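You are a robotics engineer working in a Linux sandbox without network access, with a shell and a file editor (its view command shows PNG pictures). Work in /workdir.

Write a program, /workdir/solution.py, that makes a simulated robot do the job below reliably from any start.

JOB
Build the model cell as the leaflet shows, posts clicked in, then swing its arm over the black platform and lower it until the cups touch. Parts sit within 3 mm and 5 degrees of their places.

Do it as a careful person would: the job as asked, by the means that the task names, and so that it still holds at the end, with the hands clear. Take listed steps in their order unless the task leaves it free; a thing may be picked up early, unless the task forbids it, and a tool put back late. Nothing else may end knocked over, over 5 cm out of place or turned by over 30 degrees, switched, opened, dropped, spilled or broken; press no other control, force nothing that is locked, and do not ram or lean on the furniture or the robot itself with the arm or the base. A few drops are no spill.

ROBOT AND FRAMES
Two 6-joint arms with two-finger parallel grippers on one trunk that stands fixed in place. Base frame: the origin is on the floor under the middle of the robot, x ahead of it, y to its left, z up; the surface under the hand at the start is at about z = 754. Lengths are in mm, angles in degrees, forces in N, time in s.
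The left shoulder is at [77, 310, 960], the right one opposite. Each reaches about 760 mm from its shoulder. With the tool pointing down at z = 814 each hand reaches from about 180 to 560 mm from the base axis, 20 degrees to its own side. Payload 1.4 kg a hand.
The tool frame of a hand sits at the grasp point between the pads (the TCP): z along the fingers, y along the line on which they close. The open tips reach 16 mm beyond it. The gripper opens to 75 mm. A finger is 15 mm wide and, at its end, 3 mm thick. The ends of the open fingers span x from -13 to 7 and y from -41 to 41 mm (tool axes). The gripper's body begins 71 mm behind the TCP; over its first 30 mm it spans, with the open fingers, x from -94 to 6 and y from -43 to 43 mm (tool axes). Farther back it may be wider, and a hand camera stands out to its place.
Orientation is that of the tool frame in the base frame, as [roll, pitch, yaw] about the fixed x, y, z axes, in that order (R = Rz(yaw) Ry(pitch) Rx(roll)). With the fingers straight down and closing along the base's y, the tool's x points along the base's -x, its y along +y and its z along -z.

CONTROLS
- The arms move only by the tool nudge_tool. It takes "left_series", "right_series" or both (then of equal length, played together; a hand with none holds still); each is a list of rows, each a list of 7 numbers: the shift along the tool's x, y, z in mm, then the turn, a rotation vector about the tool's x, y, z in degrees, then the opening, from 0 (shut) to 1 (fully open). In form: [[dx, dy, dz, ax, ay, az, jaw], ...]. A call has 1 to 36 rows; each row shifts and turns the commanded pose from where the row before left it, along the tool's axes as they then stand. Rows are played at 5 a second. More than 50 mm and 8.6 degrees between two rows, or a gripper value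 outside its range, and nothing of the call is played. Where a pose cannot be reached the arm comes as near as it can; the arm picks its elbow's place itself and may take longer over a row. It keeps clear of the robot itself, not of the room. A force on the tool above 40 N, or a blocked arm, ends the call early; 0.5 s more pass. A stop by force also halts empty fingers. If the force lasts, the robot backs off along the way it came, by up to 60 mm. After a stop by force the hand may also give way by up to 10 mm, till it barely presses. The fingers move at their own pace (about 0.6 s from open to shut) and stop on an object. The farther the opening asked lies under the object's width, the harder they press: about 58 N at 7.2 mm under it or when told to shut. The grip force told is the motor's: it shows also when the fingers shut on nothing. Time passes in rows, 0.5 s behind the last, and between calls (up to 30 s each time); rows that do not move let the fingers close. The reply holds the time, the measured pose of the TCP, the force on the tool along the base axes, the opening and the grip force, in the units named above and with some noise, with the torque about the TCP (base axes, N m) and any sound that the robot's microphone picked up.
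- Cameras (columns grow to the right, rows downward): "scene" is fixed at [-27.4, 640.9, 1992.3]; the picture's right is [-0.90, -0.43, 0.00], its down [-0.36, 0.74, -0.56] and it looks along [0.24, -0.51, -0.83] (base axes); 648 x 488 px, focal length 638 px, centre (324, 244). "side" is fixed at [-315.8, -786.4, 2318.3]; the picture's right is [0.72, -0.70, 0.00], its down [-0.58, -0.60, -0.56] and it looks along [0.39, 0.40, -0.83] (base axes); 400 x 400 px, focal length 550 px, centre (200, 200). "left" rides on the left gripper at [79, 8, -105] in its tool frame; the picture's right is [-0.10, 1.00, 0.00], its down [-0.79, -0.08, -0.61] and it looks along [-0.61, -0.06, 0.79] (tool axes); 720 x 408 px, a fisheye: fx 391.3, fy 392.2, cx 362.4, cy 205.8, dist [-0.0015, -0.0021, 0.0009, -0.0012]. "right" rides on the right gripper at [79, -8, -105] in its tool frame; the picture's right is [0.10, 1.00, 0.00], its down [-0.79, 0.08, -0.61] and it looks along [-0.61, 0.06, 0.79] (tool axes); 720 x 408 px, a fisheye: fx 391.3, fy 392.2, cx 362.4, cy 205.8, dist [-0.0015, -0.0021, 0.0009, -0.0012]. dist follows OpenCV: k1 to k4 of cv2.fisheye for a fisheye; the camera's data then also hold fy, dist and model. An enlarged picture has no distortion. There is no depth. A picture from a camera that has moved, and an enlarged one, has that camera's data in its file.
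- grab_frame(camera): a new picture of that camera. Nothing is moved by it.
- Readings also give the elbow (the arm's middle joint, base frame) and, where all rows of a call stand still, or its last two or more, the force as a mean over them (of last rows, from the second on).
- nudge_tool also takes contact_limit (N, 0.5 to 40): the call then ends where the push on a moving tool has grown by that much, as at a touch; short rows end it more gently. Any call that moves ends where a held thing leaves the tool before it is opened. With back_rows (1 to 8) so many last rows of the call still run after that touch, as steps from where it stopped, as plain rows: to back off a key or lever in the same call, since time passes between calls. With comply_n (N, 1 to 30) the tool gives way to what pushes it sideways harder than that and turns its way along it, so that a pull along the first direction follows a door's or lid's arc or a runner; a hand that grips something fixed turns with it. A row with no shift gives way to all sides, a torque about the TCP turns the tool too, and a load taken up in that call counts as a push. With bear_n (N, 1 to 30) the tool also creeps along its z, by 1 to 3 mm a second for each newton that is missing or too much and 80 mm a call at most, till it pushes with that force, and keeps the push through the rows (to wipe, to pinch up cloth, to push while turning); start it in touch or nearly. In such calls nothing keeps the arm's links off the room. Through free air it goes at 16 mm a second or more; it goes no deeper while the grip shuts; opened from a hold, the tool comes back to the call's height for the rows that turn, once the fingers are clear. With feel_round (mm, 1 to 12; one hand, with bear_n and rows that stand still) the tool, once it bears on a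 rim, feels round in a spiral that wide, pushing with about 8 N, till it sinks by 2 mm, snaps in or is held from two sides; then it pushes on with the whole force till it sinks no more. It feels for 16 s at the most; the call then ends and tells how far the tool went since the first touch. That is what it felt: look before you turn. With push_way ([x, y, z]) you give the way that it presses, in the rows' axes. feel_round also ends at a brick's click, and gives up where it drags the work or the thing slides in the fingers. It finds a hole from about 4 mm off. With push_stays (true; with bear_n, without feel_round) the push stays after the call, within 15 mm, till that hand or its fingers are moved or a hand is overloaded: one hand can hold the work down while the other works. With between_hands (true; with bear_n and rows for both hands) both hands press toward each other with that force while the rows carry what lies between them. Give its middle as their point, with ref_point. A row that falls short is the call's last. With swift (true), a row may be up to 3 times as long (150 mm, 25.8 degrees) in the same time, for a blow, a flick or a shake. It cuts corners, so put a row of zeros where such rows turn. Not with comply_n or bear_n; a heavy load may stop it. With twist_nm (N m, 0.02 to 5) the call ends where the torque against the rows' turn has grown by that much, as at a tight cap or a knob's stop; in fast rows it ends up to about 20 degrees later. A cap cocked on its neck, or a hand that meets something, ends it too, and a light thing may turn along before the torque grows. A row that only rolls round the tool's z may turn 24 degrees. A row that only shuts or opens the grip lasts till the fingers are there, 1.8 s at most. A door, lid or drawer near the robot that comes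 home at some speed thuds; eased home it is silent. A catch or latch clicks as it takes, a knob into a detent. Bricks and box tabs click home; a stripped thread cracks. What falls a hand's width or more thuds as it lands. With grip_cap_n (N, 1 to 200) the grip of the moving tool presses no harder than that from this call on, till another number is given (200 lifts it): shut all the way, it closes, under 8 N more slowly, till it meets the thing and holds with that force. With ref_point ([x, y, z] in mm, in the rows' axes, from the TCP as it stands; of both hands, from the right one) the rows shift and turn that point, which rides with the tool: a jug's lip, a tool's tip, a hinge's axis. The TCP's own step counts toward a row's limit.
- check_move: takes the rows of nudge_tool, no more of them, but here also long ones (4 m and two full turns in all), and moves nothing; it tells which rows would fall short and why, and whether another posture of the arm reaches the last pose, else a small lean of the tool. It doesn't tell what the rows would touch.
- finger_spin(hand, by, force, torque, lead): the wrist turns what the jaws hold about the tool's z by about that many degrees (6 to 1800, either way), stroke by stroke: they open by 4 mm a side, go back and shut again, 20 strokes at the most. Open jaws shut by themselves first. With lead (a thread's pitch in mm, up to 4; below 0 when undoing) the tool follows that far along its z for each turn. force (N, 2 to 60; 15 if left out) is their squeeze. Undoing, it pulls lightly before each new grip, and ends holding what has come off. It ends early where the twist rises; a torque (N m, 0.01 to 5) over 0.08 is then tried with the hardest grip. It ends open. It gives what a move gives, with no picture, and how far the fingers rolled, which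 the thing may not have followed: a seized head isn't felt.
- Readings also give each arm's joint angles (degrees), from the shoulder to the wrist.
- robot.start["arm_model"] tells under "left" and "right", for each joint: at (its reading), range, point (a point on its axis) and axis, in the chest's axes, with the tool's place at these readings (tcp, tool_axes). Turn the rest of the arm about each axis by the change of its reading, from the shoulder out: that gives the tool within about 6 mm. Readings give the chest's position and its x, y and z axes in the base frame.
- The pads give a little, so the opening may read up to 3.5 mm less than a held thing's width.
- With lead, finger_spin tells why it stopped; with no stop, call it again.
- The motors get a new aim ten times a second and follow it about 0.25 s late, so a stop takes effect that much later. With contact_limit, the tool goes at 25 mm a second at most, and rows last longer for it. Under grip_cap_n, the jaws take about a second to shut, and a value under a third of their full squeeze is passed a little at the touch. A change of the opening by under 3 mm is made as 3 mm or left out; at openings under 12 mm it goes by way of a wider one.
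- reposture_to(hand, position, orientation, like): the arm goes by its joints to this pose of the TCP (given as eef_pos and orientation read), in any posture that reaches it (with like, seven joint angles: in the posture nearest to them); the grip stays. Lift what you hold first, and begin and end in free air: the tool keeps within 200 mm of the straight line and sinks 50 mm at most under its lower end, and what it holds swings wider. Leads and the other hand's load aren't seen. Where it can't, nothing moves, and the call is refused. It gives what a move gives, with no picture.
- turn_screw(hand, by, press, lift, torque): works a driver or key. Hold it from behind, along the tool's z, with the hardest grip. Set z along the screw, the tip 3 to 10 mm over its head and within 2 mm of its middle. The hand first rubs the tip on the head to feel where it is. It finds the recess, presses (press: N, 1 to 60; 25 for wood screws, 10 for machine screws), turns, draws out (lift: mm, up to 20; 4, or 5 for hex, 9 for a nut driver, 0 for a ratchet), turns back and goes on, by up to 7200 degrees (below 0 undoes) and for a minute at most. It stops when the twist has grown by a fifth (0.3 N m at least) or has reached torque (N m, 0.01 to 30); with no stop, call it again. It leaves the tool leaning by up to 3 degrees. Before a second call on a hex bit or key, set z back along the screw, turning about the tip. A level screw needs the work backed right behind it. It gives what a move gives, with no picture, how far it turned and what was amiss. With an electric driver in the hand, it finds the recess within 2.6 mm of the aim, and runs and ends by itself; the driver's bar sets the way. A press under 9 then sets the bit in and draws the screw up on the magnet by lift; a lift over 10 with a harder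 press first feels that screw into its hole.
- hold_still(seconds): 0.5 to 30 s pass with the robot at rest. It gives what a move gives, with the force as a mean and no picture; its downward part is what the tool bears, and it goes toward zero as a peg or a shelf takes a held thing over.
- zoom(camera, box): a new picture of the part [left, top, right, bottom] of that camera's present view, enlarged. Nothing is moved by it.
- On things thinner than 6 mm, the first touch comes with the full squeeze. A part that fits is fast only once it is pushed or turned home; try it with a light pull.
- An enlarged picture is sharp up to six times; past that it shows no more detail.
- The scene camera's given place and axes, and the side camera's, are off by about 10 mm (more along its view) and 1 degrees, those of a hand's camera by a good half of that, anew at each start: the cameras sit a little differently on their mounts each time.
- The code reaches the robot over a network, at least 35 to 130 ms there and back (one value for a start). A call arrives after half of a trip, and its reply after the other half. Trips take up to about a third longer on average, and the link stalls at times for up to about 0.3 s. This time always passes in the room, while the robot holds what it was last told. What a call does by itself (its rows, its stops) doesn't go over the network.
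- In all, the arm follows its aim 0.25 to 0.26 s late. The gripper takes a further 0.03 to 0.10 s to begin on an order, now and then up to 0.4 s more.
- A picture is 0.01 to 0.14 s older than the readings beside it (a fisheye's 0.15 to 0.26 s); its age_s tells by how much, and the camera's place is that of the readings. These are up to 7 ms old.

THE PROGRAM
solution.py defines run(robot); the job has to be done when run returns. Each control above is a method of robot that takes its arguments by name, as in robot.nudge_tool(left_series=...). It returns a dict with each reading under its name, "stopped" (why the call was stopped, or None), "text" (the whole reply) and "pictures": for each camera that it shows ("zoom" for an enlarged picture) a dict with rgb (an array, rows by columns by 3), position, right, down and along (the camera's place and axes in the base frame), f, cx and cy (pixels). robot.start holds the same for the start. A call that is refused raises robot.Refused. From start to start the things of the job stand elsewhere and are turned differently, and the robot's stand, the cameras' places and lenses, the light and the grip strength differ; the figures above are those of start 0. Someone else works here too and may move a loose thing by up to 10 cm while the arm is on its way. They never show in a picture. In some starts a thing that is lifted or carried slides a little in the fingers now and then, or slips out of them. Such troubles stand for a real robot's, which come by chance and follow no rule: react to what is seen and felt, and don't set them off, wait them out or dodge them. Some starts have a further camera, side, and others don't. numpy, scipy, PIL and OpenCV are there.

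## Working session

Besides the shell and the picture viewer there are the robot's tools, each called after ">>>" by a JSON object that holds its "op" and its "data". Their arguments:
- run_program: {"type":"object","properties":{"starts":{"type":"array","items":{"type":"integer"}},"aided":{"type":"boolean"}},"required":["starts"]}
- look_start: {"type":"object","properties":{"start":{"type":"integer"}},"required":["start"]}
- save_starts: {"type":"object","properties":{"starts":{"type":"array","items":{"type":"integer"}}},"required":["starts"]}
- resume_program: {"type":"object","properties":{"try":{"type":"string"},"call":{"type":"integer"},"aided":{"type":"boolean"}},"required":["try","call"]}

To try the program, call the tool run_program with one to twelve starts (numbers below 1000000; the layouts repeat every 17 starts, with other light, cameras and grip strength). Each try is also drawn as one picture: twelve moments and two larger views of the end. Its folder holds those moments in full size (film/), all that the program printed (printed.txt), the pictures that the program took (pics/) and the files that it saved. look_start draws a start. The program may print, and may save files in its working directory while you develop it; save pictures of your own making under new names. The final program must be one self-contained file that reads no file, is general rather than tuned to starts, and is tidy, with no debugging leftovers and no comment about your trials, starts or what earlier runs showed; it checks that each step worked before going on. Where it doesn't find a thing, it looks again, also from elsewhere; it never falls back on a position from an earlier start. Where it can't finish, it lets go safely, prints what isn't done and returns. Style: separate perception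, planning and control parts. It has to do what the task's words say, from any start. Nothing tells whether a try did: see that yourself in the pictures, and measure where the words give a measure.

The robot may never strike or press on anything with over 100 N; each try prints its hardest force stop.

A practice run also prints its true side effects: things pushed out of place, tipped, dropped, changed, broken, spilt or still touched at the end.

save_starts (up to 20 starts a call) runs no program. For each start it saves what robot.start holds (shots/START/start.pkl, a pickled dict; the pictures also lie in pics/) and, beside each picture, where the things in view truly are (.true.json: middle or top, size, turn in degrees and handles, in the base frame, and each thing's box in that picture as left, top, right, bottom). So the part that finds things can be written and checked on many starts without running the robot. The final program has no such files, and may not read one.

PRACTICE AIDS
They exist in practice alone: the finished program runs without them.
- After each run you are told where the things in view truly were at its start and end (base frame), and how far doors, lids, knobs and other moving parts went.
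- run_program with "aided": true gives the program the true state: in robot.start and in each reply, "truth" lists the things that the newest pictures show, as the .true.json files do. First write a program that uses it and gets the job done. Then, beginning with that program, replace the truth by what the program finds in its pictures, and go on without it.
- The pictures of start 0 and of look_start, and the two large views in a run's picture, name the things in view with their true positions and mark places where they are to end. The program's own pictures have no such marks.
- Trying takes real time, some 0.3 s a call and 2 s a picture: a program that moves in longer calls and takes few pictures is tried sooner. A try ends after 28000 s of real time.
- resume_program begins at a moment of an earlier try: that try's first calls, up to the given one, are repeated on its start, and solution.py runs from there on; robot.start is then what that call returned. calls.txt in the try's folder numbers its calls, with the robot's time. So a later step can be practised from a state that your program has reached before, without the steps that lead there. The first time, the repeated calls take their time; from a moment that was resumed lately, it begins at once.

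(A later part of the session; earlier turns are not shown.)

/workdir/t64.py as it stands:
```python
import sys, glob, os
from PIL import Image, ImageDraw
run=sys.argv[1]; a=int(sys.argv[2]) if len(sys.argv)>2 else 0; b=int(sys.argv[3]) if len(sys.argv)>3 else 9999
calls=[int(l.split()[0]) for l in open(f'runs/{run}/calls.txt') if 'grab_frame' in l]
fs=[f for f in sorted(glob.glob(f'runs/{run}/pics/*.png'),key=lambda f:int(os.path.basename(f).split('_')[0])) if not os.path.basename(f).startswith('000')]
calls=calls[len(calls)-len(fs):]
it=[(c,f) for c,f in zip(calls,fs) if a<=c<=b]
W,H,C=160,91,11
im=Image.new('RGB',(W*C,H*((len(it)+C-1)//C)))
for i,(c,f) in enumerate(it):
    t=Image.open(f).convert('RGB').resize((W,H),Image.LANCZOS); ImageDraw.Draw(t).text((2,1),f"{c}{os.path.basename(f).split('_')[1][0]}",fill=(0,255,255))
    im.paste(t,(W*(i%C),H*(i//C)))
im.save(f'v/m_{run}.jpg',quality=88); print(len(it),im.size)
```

View /workdir/v/pair0.jpg

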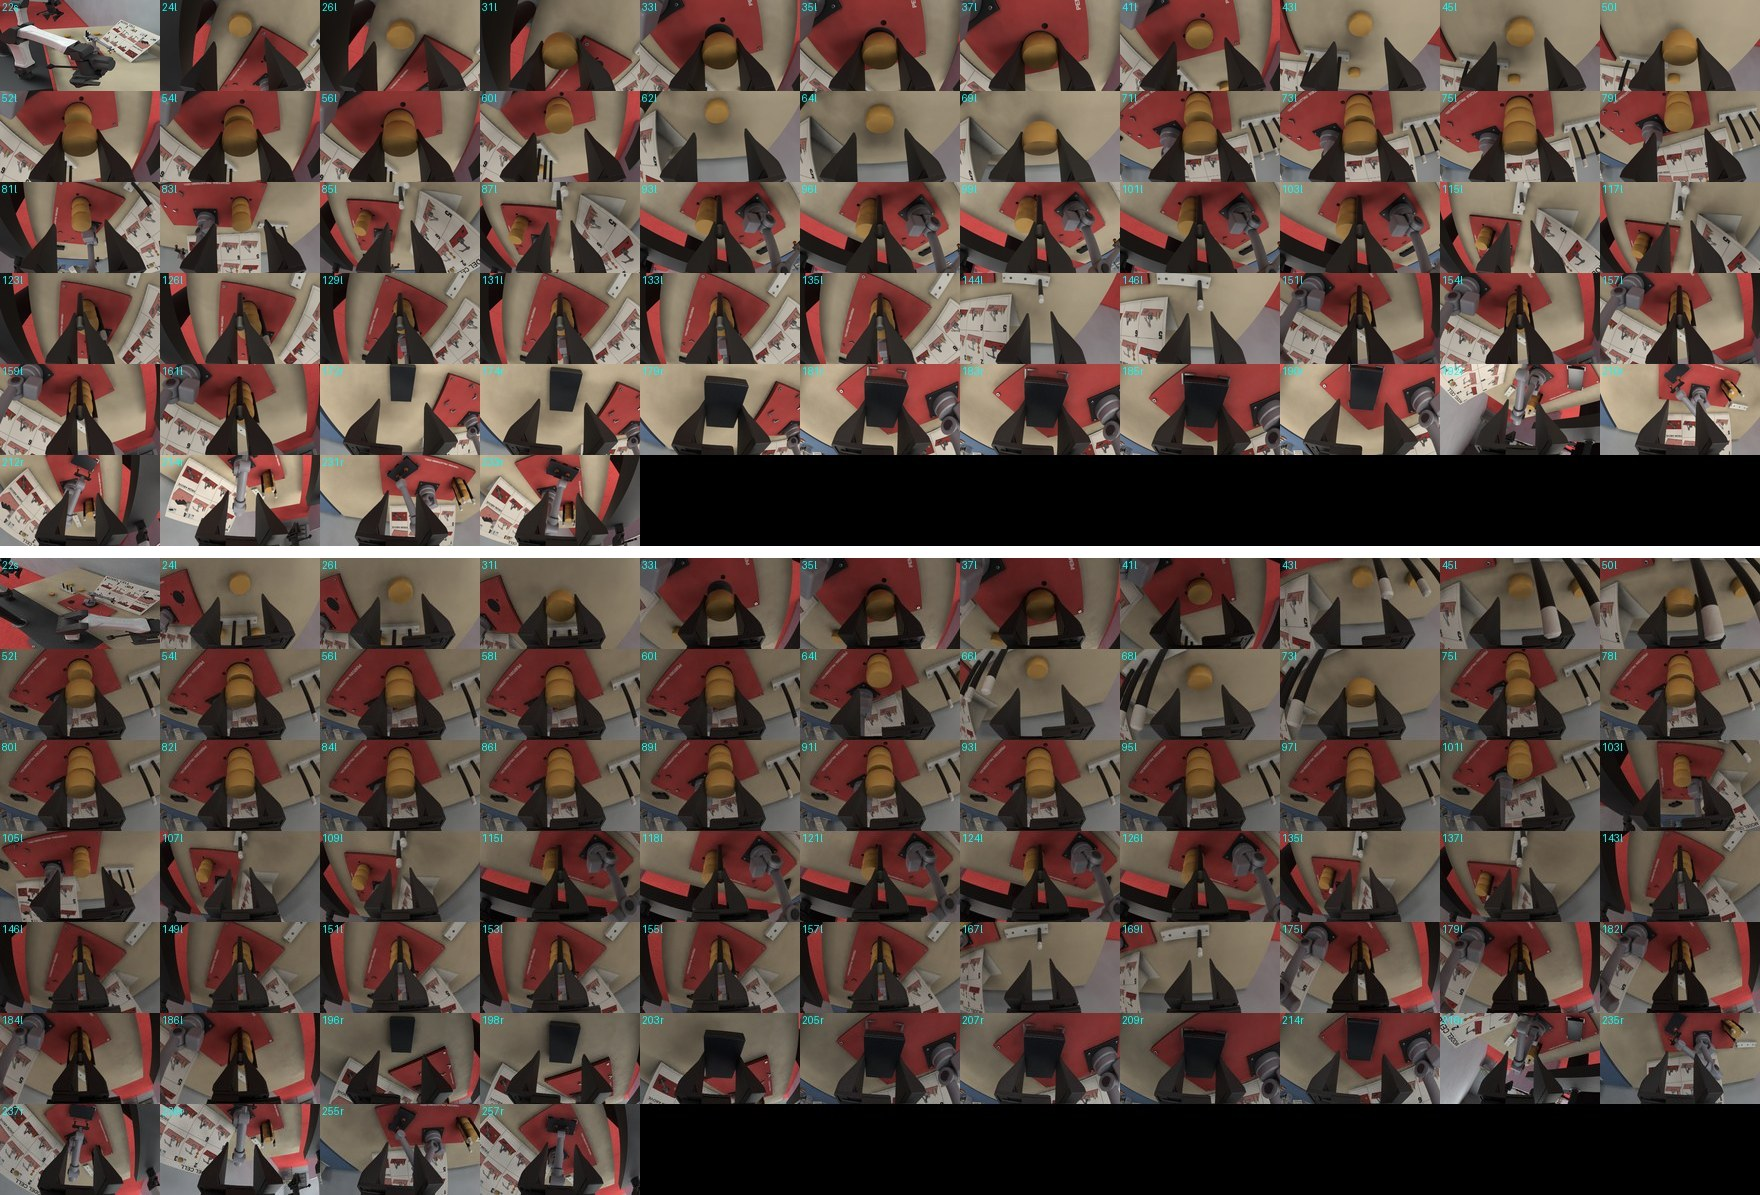

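View /workdir/v/pair1.jpg

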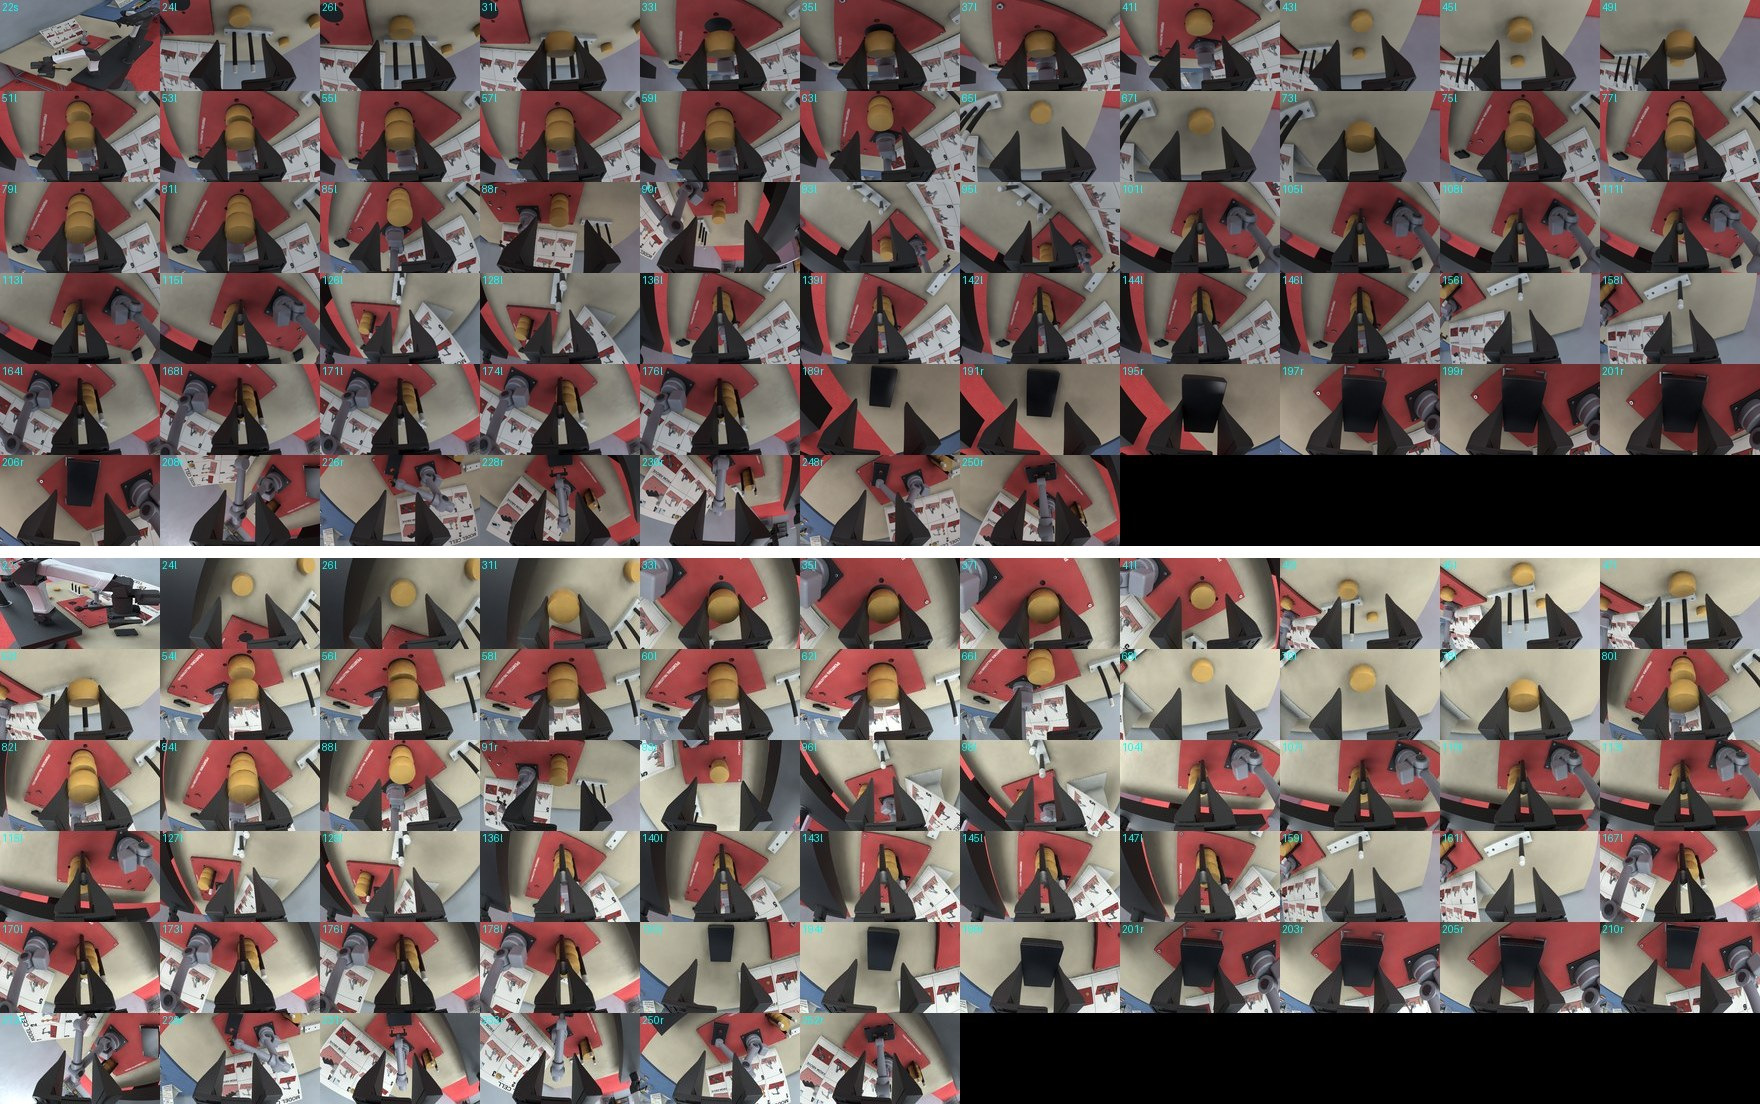

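View /workdir/v/pair2.jpg

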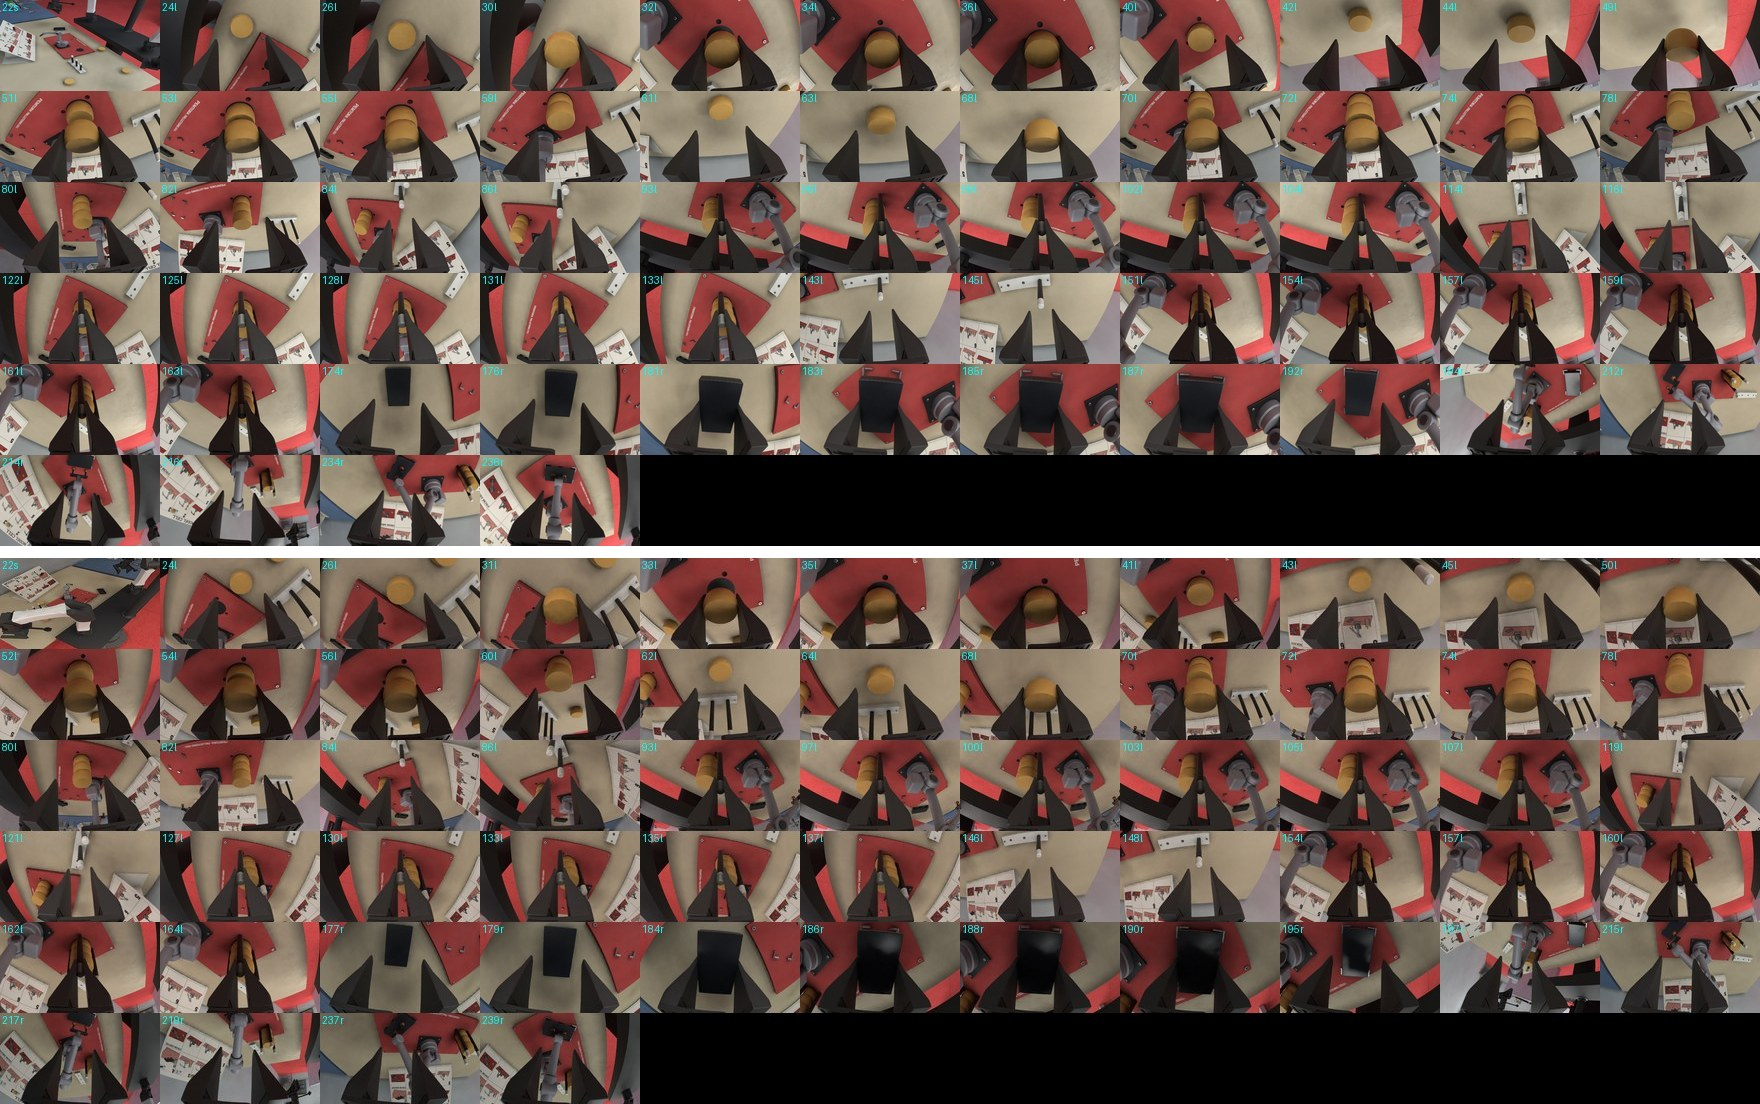

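View /workdir/v/pair3.jpg

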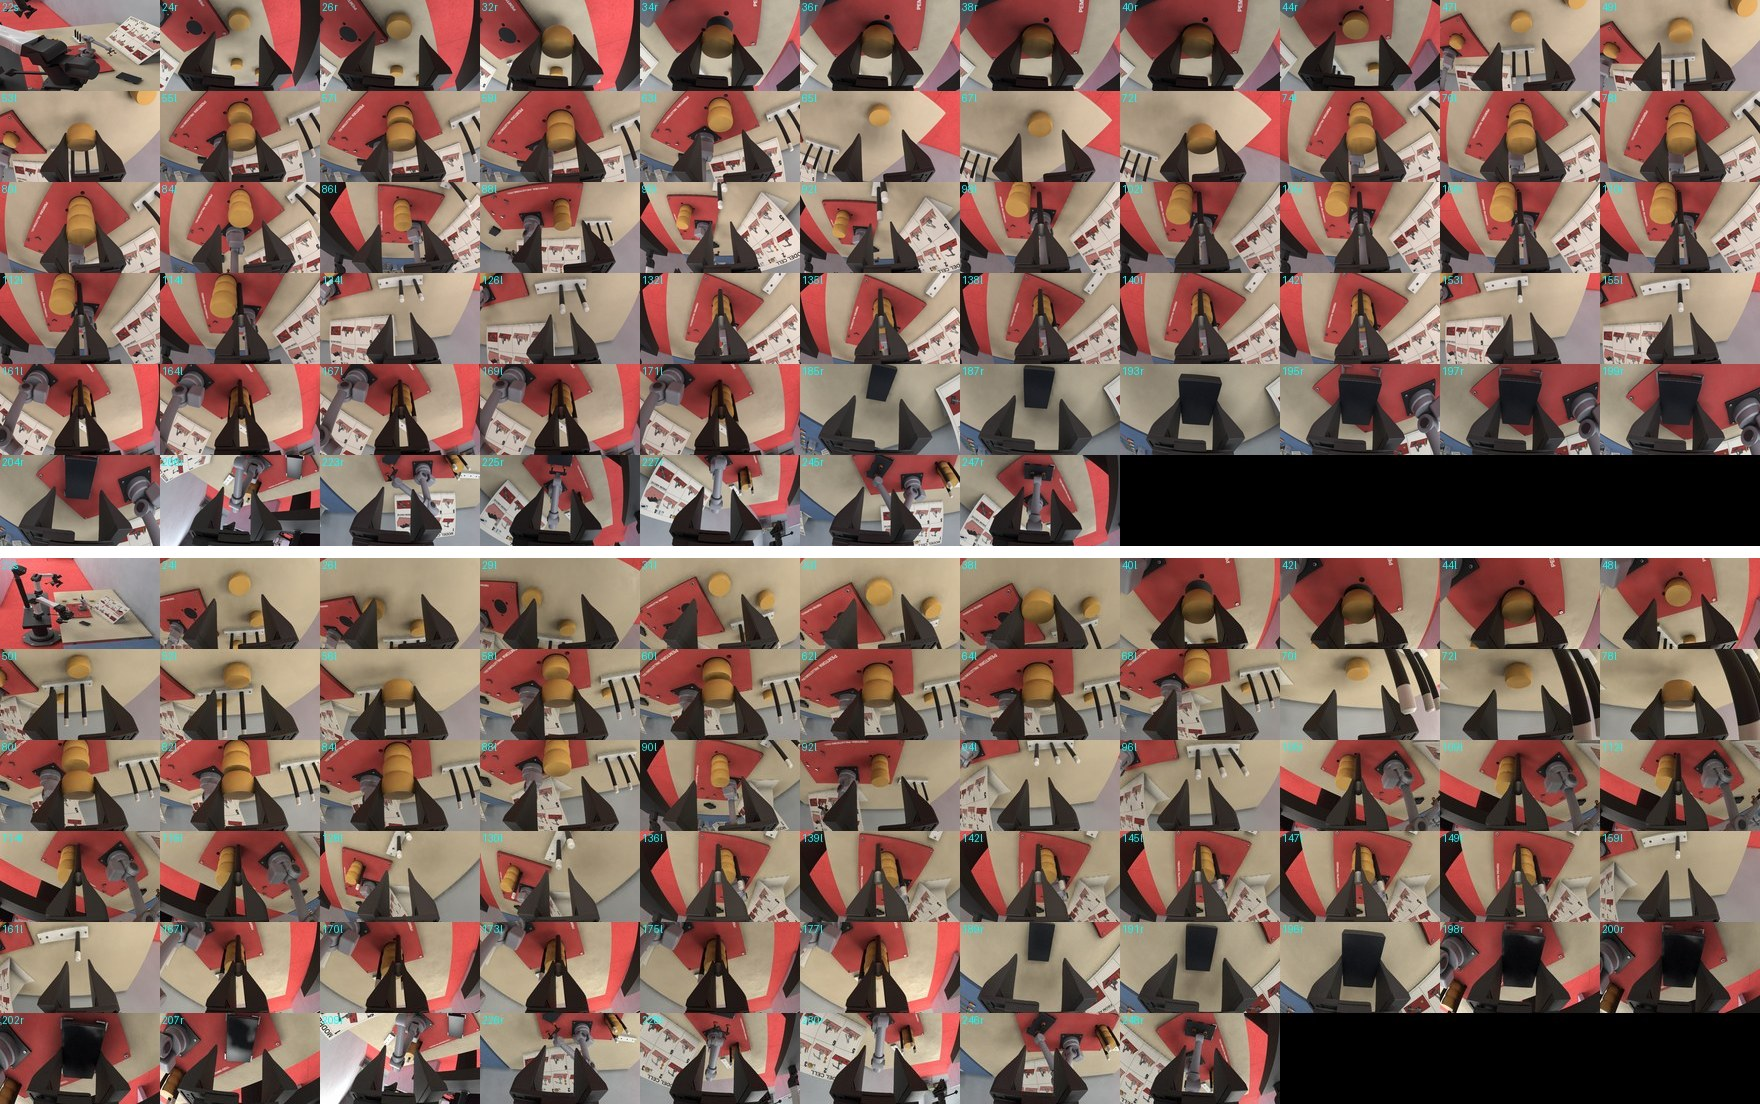

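>>> {"op": "run_program", "data": {"starts": [112,113,114,115,116,117,118,119,120,121,122,136]}}

```text
start 112: the program ran to its end; ended at 479 s after 249 calls; force stops 0; side effects: none; picture: runs/049_start112/film.png
truly, at the start (base frame, mm): model platform middle [310.0, -483.0, 749.0], turned -175.0 degrees; model cheese middle [374.0, 119.0, 755.0], turned -38.0 degrees; model cheese middle [279.0, 183.0, 755.0], turned -173.0 degrees; model cheese middle [225.0, 62.0, 755.0], turned -52.0 degrees; magazine post middle [490.0, 218.0, 808.0], turned -90.0 degrees; magazine post middle [490.0, 170.0, 808.0], turned -90.0 degrees; magazine post middle [490.0, 122.0, 808.0], turned -90.0 degrees; model arm middle [458.0, -146.0, 907.0], turned to 35.0 degrees (shut -6.0, open 40.0); model arm turret middle [446.0, -115.0, 803.0], turned to 70.0 degrees (shut -25.0, open 85.0)
truly, at the end (base frame, mm): model platform middle [353.0, -244.0, 763.0], turned -128.0 degrees; model cheese middle [370.0, -4.0, 769.0], turned 98.0 degrees; model cheese middle [369.0, -5.0, 829.0], turned -113.0 degrees; model cheese middle [370.0, -5.0, 799.0], turned -22.0 degrees; magazine post middle [353.0, -34.0, 809.0], turned -15.0 degrees; magazine post middle [353.0, 24.0, 809.0], turned -90.0 degrees; magazine post middle [403.0, -5.0, 809.0], turned -165.0 degrees; model arm middle [401.0, -184.0, 884.0], turned to -0.1 degrees (shut -6.0, open 40.0)
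truly, parts that move: model arm turns from -6 (shut) to 40 (open) degrees: 35 at the start, -0.1 to 35.1 on the way, -0.1 at the end; model arm turret turns from -25 (shut) to 85 (open) degrees: 70 at the start, 0.1 to 70 on the way, 1.1 at the end
The cell is built and its arm is lowered.

start 113: the program ran to its end; ended at 426 s after 237 calls; force stops 0; side effects: none; picture: runs/049_start113/film.png
truly, at the start (base frame, mm): model platform middle [382.0, -317.0, 749.0], turned 34.0 degrees; model cheese middle [290.0, 33.0, 755.0], turned 9.0 degrees; model cheese middle [399.0, 359.0, 755.0], turned 103.0 degrees; model cheese middle [644.0, 280.0, 755.0], turned -180.0 degrees; magazine post middle [540.0, 318.0, 808.0], turned -90.0 degrees; magazine post middle [540.0, 270.0, 808.0], turned -90.0 degrees; magazine post middle [540.0, 222.0, 808.0], turned -90.0 degrees; model arm middle [508.0, -46.0, 907.0], turned to 35.0 degrees (shut -6.0, open 40.0); model arm turret middle [496.0, -15.0, 803.0], turned to 70.0 degrees (shut -25.0, open 85.0)
truly, at the end (base frame, mm): model platform middle [403.0, -143.0, 763.0], turned 52.0 degrees; model cheese middle [420.0, 95.0, 769.0], turned 130.0 degrees; model cheese middle [420.0, 95.0, 799.0], turned 163.0 degrees; model cheese middle [420.0, 95.0, 829.0], turned -150.0 degrees; magazine post middle [403.0, 66.0, 809.0], turned -30.0 degrees; magazine post middle [403.0, 124.0, 809.0], turned -74.0 degrees; magazine post middle [453.0, 95.0, 809.0], turned -166.0 degrees
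truly, parts that move: model arm turns from -6 (shut) to 40 (open) degrees: 35 at the start, -0.1 to 35.4 on the way, -0.1 at the end; model arm turret turns from -25 (shut) to 85 (open) degrees: 70 at the start, -0.3 to 70 on the way, 0.3 at the end
The cell is built and its arm is lowered.

start 114: the program ran to its end; ended at 5027 s after 1913 calls; force stops 0; side effects: none; picture: runs/049_start114/film.png
truly, at the start (base frame, mm): model platform middle [382.0, -380.0, 749.0], turned 140.0 degrees; model cheese middle [416.0, 373.0, 755.0], turned 146.0 degrees; model cheese middle [313.0, 171.0, 755.0], turned -111.0 degrees; model cheese middle [500.0, 41.0, 755.0], turned -47.0 degrees; magazine post middle [440.0, 268.0, 808.0], turned -90.0 degrees; magazine post middle [440.0, 220.0, 808.0], turned -90.0 degrees; magazine post middle [440.0, 172.0, 808.0], turned -90.0 degrees; model arm middle [408.0, -96.0, 907.0], turned to 35.0 degrees (shut -6.0, open 40.0); model arm turret middle [396.0, -65.0, 803.0], turned to 70.0 degrees (shut -25.0, open 85.0); model cell leaflet middle [691.0, -90.0, 873.0], turned -79.0 degrees
truly, at the end (base frame, mm): model platform middle [382.0, -380.0, 749.0], turned 140.0 degrees; model cheese middle [319.0, 45.0, 829.0], turned 102.0 degrees; model cheese middle [321.0, 44.0, 769.0], turned 9.0 degrees; model cheese middle [320.0, 44.0, 799.0], turned -62.0 degrees; magazine post middle [353.0, 45.0, 809.0], turned 120.0 degrees; magazine post middle [427.0, 207.0, 807.0], turned -101.0 degrees; magazine post middle [303.0, 74.0, 809.0], turned -156.0 degrees; model arm middle [408.0, -96.0, 907.0], turned to 35.0 degrees (shut -6.0, open 40.0)
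truly, parts that move: model arm turns from -6 (shut) to 40 (open) degrees: 35 at the start, 35 to 35 on the way, 35 at the end; model arm turret turns from -25 (shut) to 85 (open) degrees: 70 at the start, 70 to 70 on the way, 70 at the end
Stopped: no part for the next step could be picked up
Not done: click the posts in, seat the platform, swing the arm, lower the arm

start 115: the program ran to its end; ended at 499 s after 256 calls; force stops 0; side effects: none; picture: runs/049_start115/film.png
truly, at the start (base frame, mm): model platform middle [399.0, -516.0, 749.0], turned -145.0 degrees; model cheese middle [316.0, 80.0, 755.0], turned -88.0 degrees; model cheese middle [350.0, 269.0, 755.0], turned -104.0 degrees; model cheese middle [561.0, 119.0, 755.0], turned 98.0 degrees; magazine post middle [440.0, 168.0, 808.0], turned -90.0 degrees; magazine post middle [440.0, 120.0, 808.0], turned -90.0 degrees; magazine post middle [440.0, 72.0, 808.0], turned -90.0 degrees; model arm middle [408.0, -196.0, 907.0], turned to 35.0 degrees (shut -6.0, open 40.0); model arm turret middle [396.0, -165.0, 803.0], turned to 70.0 degrees (shut -25.0, open 85.0); model cell leaflet middle [646.0, -274.0, 873.0], turned -76.0 degrees
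truly, at the end (base frame, mm): model platform middle [303.0, -293.0, 763.0], turned -128.0 degrees; model cheese middle [321.0, -55.0, 769.0], turned -88.0 degrees; model cheese middle [320.0, -56.0, 799.0], turned -73.0 degrees; model cheese middle [320.0, -56.0, 829.0], turned 128.0 degrees; magazine post middle [303.0, -84.0, 809.0], turned -30.0 degrees; magazine post middle [303.0, -26.0, 809.0], turned -75.0 degrees; magazine post middle [353.0, -55.0, 809.0], turned -150.0 degrees; model arm middle [350.0, -234.0, 884.0], turned to -0.1 degrees (shut -6.0, open 40.0); model arm turret middle [404.0, -172.0, 803.0], turned to 0.7 degrees (shut -25.0, open 85.0)
truly, parts that move: model arm turns from -6 (shut) to 40 (open) degrees: 35 at the start, -0.1 to 36.3 on the way, -0.1 at the end; model arm turret turns from -25 (shut) to 85 (open) degrees: 70 at the start, 0.3 to 70.3 on the way, 0.7 at the end
The cell is built and its arm is lowered.

start 116: the program ran to its end; ended at 475 s after 256 calls; force stops 0; side effects: none; picture: runs/049_start116/film.png
truly, at the start (base frame, mm): model platform middle [337.0, -279.0, 749.0], turned -87.0 degrees; model cheese middle [242.0, 196.0, 755.0], turned -30.0 degrees; model cheese middle [587.0, 427.0, 755.0], turned -63.0 degrees; model cheese middle [357.0, 411.0, 755.0], turned -123.0 degrees; magazine post middle [490.0, 368.0, 808.0], turned -90.0 degrees; magazine post middle [490.0, 320.0, 808.0], turned -90.0 degrees; magazine post middle [490.0, 272.0, 808.0], turned -90.0 degrees; model arm middle [458.0, 4.0, 907.0], turned to 35.0 degrees (shut -6.0, open 40.0); model arm turret middle [446.0, 35.0, 803.0], turned to 70.0 degrees (shut -25.0, open 85.0)
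truly, at the end (base frame, mm): model platform middle [353.0, -93.0, 763.0], turned 52.0 degrees; model cheese middle [370.0, 145.0, 769.0], turned 90.0 degrees; model cheese middle [368.0, 145.0, 829.0], turned -90.0 degrees; model cheese middle [368.0, 145.0, 799.0], turned -168.0 degrees; magazine post middle [353.0, 116.0, 809.0], turned -44.0 degrees; magazine post middle [353.0, 174.0, 809.0], turned -150.0 degrees; magazine post middle [403.0, 145.0, 809.0], turned -149.0 degrees
truly, parts that move: model arm turns from -6 (shut) to 40 (open) degrees: 35 at the start, -0.1 to 35.9 on the way, -0.1 at the end; model arm turret turns from -25 (shut) to 85 (open) degrees: 70 at the start, -0.1 to 70.5 on the way, 0.2 at the end
The cell is built and its arm is lowered.

start 117: the program ran to its end; ended at 502 s after 249 calls; force stops 0; side effects: none; picture: runs/049_start117/film.png
truly, at the start (base frame, mm): model platform middle [446.0, -501.0, 749.0], turned -117.0 degrees; model cheese middle [254.0, 132.0, 755.0], turned -120.0 degrees; model cheese middle [553.0, 41.0, 755.0], turned -155.0 degrees; model cheese middle [439.0, 308.0, 755.0], turned 79.0 degrees; magazine post middle [490.0, 168.0, 808.0], turned -90.0 degrees; magazine post middle [490.0, 120.0, 808.0], turned -90.0 degrees; magazine post middle [490.0, 72.0, 808.0], turned -90.0 degrees; model arm middle [458.0, -196.0, 907.0], turned to 35.0 degrees (shut -6.0, open 40.0); model arm turret middle [446.0, -165.0, 803.0], turned to 70.0 degrees (shut -25.0, open 85.0); model cell leaflet middle [702.0, -102.0, 873.0], turned -90.0 degrees
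truly, at the end (base frame, mm): model platform middle [353.0, -293.0, 763.0], turned -128.0 degrees; model cheese middle [370.0, -56.0, 799.0], turned -59.0 degrees; model cheese middle [370.0, -54.0, 769.0], turned 145.0 degrees; model cheese middle [369.0, -56.0, 829.0], turned 34.0 degrees; magazine post middle [353.0, -84.0, 809.0], turned 60.0 degrees; magazine post middle [353.0, -26.0, 809.0], turned -151.0 degrees; magazine post middle [403.0, -55.0, 809.0], turned -104.0 degrees; model arm middle [399.0, -233.0, 884.0], turned to -0.1 degrees (shut -6.0, open 40.0); model arm turret middle [454.0, -173.0, 803.0], turned to -0.3 degrees (shut -25.0, open 85.0)
truly, parts that move: model arm turns from -6 (shut) to 40 (open) degrees: 35 at the start, -0.1 to 35.7 on the way, -0.1 at the end; model arm turret turns from -25 (shut) to 85 (open) degrees: 70 at the start, -0.8 to 70.9 on the way, -0.3 at the end
The cell is built and its arm is lowered.

start 118: the program ran to its end; ended at 523 s after 274 calls; force stops 0; side effects: none; picture: runs/049_start118/film.png
truly, at the start (base frame, mm): model platform middle [376.0, -492.0, 749.0], turned 175.0 degrees; model cheese middle [493.0, 287.0, 755.0], turned 66.0 degrees; model cheese middle [307.0, 121.0, 755.0], turned -44.0 degrees; model cheese middle [310.0, 236.0, 755.0], turned -130.0 degrees; magazine post middle [490.0, 168.0, 808.0], turned -90.0 degrees; magazine post middle [490.0, 120.0, 808.0], turned -90.0 degrees; magazine post middle [490.0, 72.0, 808.0], turned -90.0 degrees; model arm middle [458.0, -196.0, 907.0], turned to 35.0 degrees (shut -6.0, open 40.0); model arm turret middle [446.0, -165.0, 803.0], turned to 70.0 degrees (shut -25.0, open 85.0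); model cell leaflet middle [660.0, -219.0, 873.0], turned -102.0 degrees
truly, at the end (base frame, mm): model platform middle [353.0, -293.0, 763.0], turned -128.0 degrees; model cheese middle [368.0, -55.0, 829.0], turned 125.0 degrees; model cheese middle [369.0, -55.0, 769.0], turned -29.0 degrees; model cheese middle [369.0, -56.0, 799.0], turned -55.0 degrees; magazine post middle [353.0, -84.0, 809.0], turned -15.0 degrees; magazine post middle [353.0, -26.0, 809.0], turned -75.0 degrees; magazine post middle [403.0, -55.0, 809.0], turned -150.0 degrees; model arm middle [399.0, -233.0, 884.0], turned to -0.1 degrees (shut -6.0, open 40.0); model arm turret middle [454.0, -173.0, 803.0], turned to -0.4 degrees (shut -25.0, open 85.0)
truly, parts that move: model arm turns from -6 (shut) to 40 (open) degrees: 35 at the start, -0.1 to 35.3 on the way, -0.1 at the end; model arm turret turns from -25 (shut) to 85 (open) degrees: 70 at the start, -0.7 to 70 on the way, -0.4 at the end
The cell is built and its arm is lowered.

start 119: the program ran to its end; ended at 495 s after 247 calls; force stops 0; side effects: none; picture: runs/049_start119/film.png
truly, at the start (base frame, mm): model platform middle [381.0, -465.0, 749.0], turned -178.0 degrees; model cheese middle [195.0, -236.0, 755.0], turned -136.0 degrees; model cheese middle [277.0, 269.0, 755.0], turned 27.0 degrees; model cheese middle [344.0, 83.0, 755.0], turned 153.0 degrees; magazine post middle [440.0, 168.0, 808.0], turned -90.0 degrees; magazine post middle [440.0, 120.0, 808.0], turned -90.0 degrees; magazine post middle [440.0, 72.0, 808.0], turned -90.0 degrees; model arm middle [408.0, -196.0, 907.0], turned to 35.0 degrees (shut -6.0, open 40.0); model arm turret middle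 [396.0, -165.0, 803.0], turned to 70.0 degrees (shut -25.0, open 85.0); model cell leaflet middle [707.0, -275.0, 873.0], turned -93.0 degrees
truly, at the end (base frame, mm): model platform middle [303.0, -294.0, 763.0], turned -128.0 degrees; model cheese middle [320.0, -55.0, 799.0], turned -49.0 degrees; model cheese middle [320.0, -55.0, 829.0], turned 27.0 degrees; model cheese middle [320.0, -55.0, 769.0], turned 123.0 degrees; magazine post middle [303.0, -84.0, 809.0], turned 15.0 degrees; magazine post middle [303.0, -26.0, 809.0], turned -74.0 degrees; magazine post middle [353.0, -55.0, 809.0], turned -164.0 degrees; model arm middle [349.0, -233.0, 884.0], turned to -0.1 degrees (shut -6.0, open 40.0); model arm turret middle [404.0, -173.0, 803.0], turned to -0.4 degrees (shut -25.0, open 85.0)
truly, parts that move: model arm turns from -6 (shut) to 40 (open) degrees: 35 at the start, -0.1 to 35.3 on the way, -0.1 at the end; model arm turret turns from -25 (shut) to 85 (open) degrees: 70 at the start, -0.6 to 70 on the way, -0.4 at the end
The cell is built and its arm is lowered.

start 120: the program ran to its end; ended at 438 s after 242 calls; force stops 0; side effects: none; picture: runs/049_start120/film.png
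truly, at the start (base frame, mm): model platform middle [378.0, -370.0, 749.0], turned -37.0 degrees; model cheese middle [349.0, 251.0, 755.0], turned -124.0 degrees; model cheese middle [564.0, 147.0, 755.0], turned 50.0 degrees; model cheese middle [575.0, 295.0, 755.0], turned -65.0 degrees; magazine post middle [490.0, 268.0, 808.0], turned -90.0 degrees; magazine post middle [490.0, 220.0, 808.0], turned -90.0 degrees; magazine post middle [490.0, 172.0, 808.0], turned -90.0 degrees; model arm middle [458.0, -96.0, 907.0], turned to 35.0 degrees (shut -6.0, open 40.0); model arm turret middle [446.0, -65.0, 803.0], turned to 70.0 degrees (shut -25.0, open 85.0); model cell leaflet middle [649.0, -191.0, 873.0], turned -84.0 degrees
truly, at the end (base frame, mm): model platform middle [353.0, -193.0, 763.0], turned -128.0 degrees; model cheese middle [370.0, 46.0, 769.0], turned -34.0 degrees; model cheese middle [369.0, 45.0, 799.0], turned 6.0 degrees; model cheese middle [369.0, 45.0, 829.0], turned -80.0 degrees; magazine post middle [353.0, 16.0, 809.0], turned -30.0 degrees; magazine post middle [353.0, 74.0, 809.0], turned -90.0 degrees; magazine post middle [403.0, 45.0, 809.0], turned -165.0 degrees; model arm middle [400.0, -134.0, 884.0], turned to -0.1 degrees (shut -6.0, open 40.0)
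truly, parts that move: model arm turns from -6 (shut) to 40 (open) degrees: 35 at the start, -0.1 to 35.2 on the way, -0.1 at the end; model arm turret turns from -25 (shut) to 85 (open) degrees: 70 at the start, -0 to 70 on the way, 0.7 at the end
The cell is built and its arm is lowered.

start 121: the program ran to its end; ended at 471 s after 246 calls; force stops 0; side effects: none; picture: runs/049_start121/film.png
truly, at the start (base frame, mm): model platform middle [299.0, -465.0, 749.0], turned -131.0 degrees; model cheese middle [571.0, 146.0, 755.0], turned -88.0 degrees; model cheese middle [326.0, 212.0, 755.0], turned 40.0 degrees; model cheese middle [236.0, 265.0, 755.0], turned -63.0 degrees; magazine post middle [490.0, 218.0, 808.0], turned -90.0 degrees; magazine post middle [490.0, 170.0, 808.0], turned -90.0 degrees; magazine post middle [490.0, 122.0, 808.0], turned -90.0 degrees; model arm middle [458.0, -146.0, 907.0], turned to 35.0 degrees (shut -6.0, open 40.0); model arm turret middle [446.0, -115.0, 803.0], turned to 70.0 degrees (shut -25.0, open 85.0); model cell leaflet middle [709.0, -128.0, 873.0], turned -103.0 degrees
truly, at the end (base frame, mm): model platform middle [353.0, -243.0, 763.0], turned -128.0 degrees; model cheese middle [369.0, -5.0, 799.0], turned -28.0 degrees; model cheese middle [370.0, -5.0, 769.0], turned 115.0 degrees; model cheese middle [370.0, -5.0, 829.0], turned -3.0 degrees; magazine post middle [353.0, -34.0, 809.0], turned -15.0 degrees; magazine post middle [353.0, 24.0, 809.0], turned -75.0 degrees; magazine post middle [403.0, -5.0, 809.0], turned -164.0 degrees; model arm middle [401.0, -184.0, 884.0], turned to -0.1 degrees (shut -6.0, open 40.0); model arm turret middle [454.0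, -122.0, 803.0], turned to 1.6 degrees (shut -25.0, open 85.0)
truly, parts that move: model arm turns from -6 (shut) to 40 (open) degrees: 35 at the start, -0.1 to 35.4 on the way, -0.1 at the end; model arm turret turns from -25 (shut) to 85 (open) degrees: 70 at the start, 0 to 70.2 on the way, 1.6 at the end
The cell is built and its arm is lowered.

start 122: the program ran to its end; ended at 435 s after 237 calls; force stops 0; side effects: none; picture: runs/049_start122/film.png
truly, at the start (base frame, mm): model platform middle [274.0, -458.0, 749.0], turned -31.0 degrees; model cheese middle [416.0, 76.0, 755.0], turned -7.0 degrees; model cheese middle [538.0, 290.0, 755.0], turned 45.0 degrees; model cheese middle [376.0, 315.0, 755.0], turned -64.0 degrees; magazine post middle [490.0, 168.0, 808.0], turned -90.0 degrees; magazine post middle [490.0, 120.0, 808.0], turned -90.0 degrees; magazine post middle [490.0, 72.0, 808.0], turned -90.0 degrees; model arm middle [458.0, -196.0, 907.0], turned to 35.0 degrees (shut -6.0, open 40.0); model arm turret middle [446.0, -165.0, 803.0], turned to 70.0 degrees (shut -25.0, open 85.0); model cell leaflet middle [667.0, -174.0, 873.0], turned -98.0 degrees
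truly, at the end (base frame, mm): model platform middle [353.0, -293.0, 763.0], turned 52.0 degrees; model cheese middle [370.0, -54.0, 769.0], turned -67.0 degrees; model cheese middle [370.0, -54.0, 829.0], turned 0.0 degrees; model cheese middle [370.0, -55.0, 799.0], turned -109.0 degrees; magazine post middle [353.0, -84.0, 809.0], turned -31.0 degrees; magazine post middle [353.0, -26.0, 809.0], turned -75.0 degrees; magazine post middle [403.0, -55.0, 809.0], turned -104.0 degrees; model arm middle [400.0, -233.0, 884.0], turned to -0.1 degrees (shut -6.0, open 40.0); model arm turret middle [454.0, -172.0, 803.0], turned to 0.0 degrees (shut -25.0, open 85.0)
truly, parts that move: model arm turns from -6 (shut) to 40 (open) degrees: 35 at the start, -0.1 to 35.2 on the way, -0.1 at the end; model arm turret turns from -25 (shut) to 85 (open) degrees: 70 at the start, -0.6 to 70 on the way, 0 at the end
The cell is built and its arm is lowered.

start 136: the program ran to its end; ended at 502 s after 264 calls; force stops 0; side effects: none; picture: runs/049_start136/film.png
truly, at the start (base frame, mm): model platform middle [381.0, -465.0, 749.0], turned -178.0 degrees; model cheese middle [195.0, -236.0, 755.0], turned -136.0 degrees; model cheese middle [277.0, 269.0, 755.0], turned 27.0 degrees; model cheese middle [344.0, 83.0, 755.0], turned 153.0 degrees; magazine post middle [440.0, 168.0, 808.0], turned -90.0 degrees; magazine post middle [440.0, 120.0, 808.0], turned -90.0 degrees; magazine post middle [440.0, 72.0, 808.0], turned -90.0 degrees; model arm middle [408.0, -196.0, 907.0], turned to 35.0 degrees (shut -6.0, open 40.0); model arm turret middle [396.0, -165.0, 803.0], turned to 70.0 degrees (shut -25.0, open 85.0); model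 cell leaflet middle [707.0, -275.0, 873.0], turned -93.0 degrees
truly, at the end (base frame, mm): model platform middle [302.0, -293.0, 763.0], turned -128.0 degrees; model cheese middle [320.0, -54.0, 829.0], turned 29.0 degrees; model cheese middle [319.0, -55.0, 799.0], turned 72.0 degrees; model cheese middle [320.0, -54.0, 769.0], turned 123.0 degrees; magazine post middle [303.0, -84.0, 809.0], turned 30.0 degrees; magazine post middle [303.0, -26.0, 809.0], turned -74.0 degrees; magazine post middle [353.0, -55.0, 809.0], turned -149.0 degrees; model arm middle [350.0, -233.0, 884.0], turned to -0.1 degrees (shut -6.0, open 40.0); model arm turret middle [404.0, -172.0, 803.0], turned to 0.1 degrees (shut -25.0, open 85.0)
truly, parts that move: model arm turns from -6 (shut) to 40 (open) degrees: 35 at the start, -0.1 to 35.2 on the way, -0.1 at the end; model arm turret turns from -25 (shut) to 85 (open) degrees: 70 at the start, -0.3 to 70 on the way, 0.1 at the end
The cell is built and its arm is lowered.
```

```bash
cd /workdir; python3 t64.py 049_start114 75 330
```

```text
92 (1760, 819)
```

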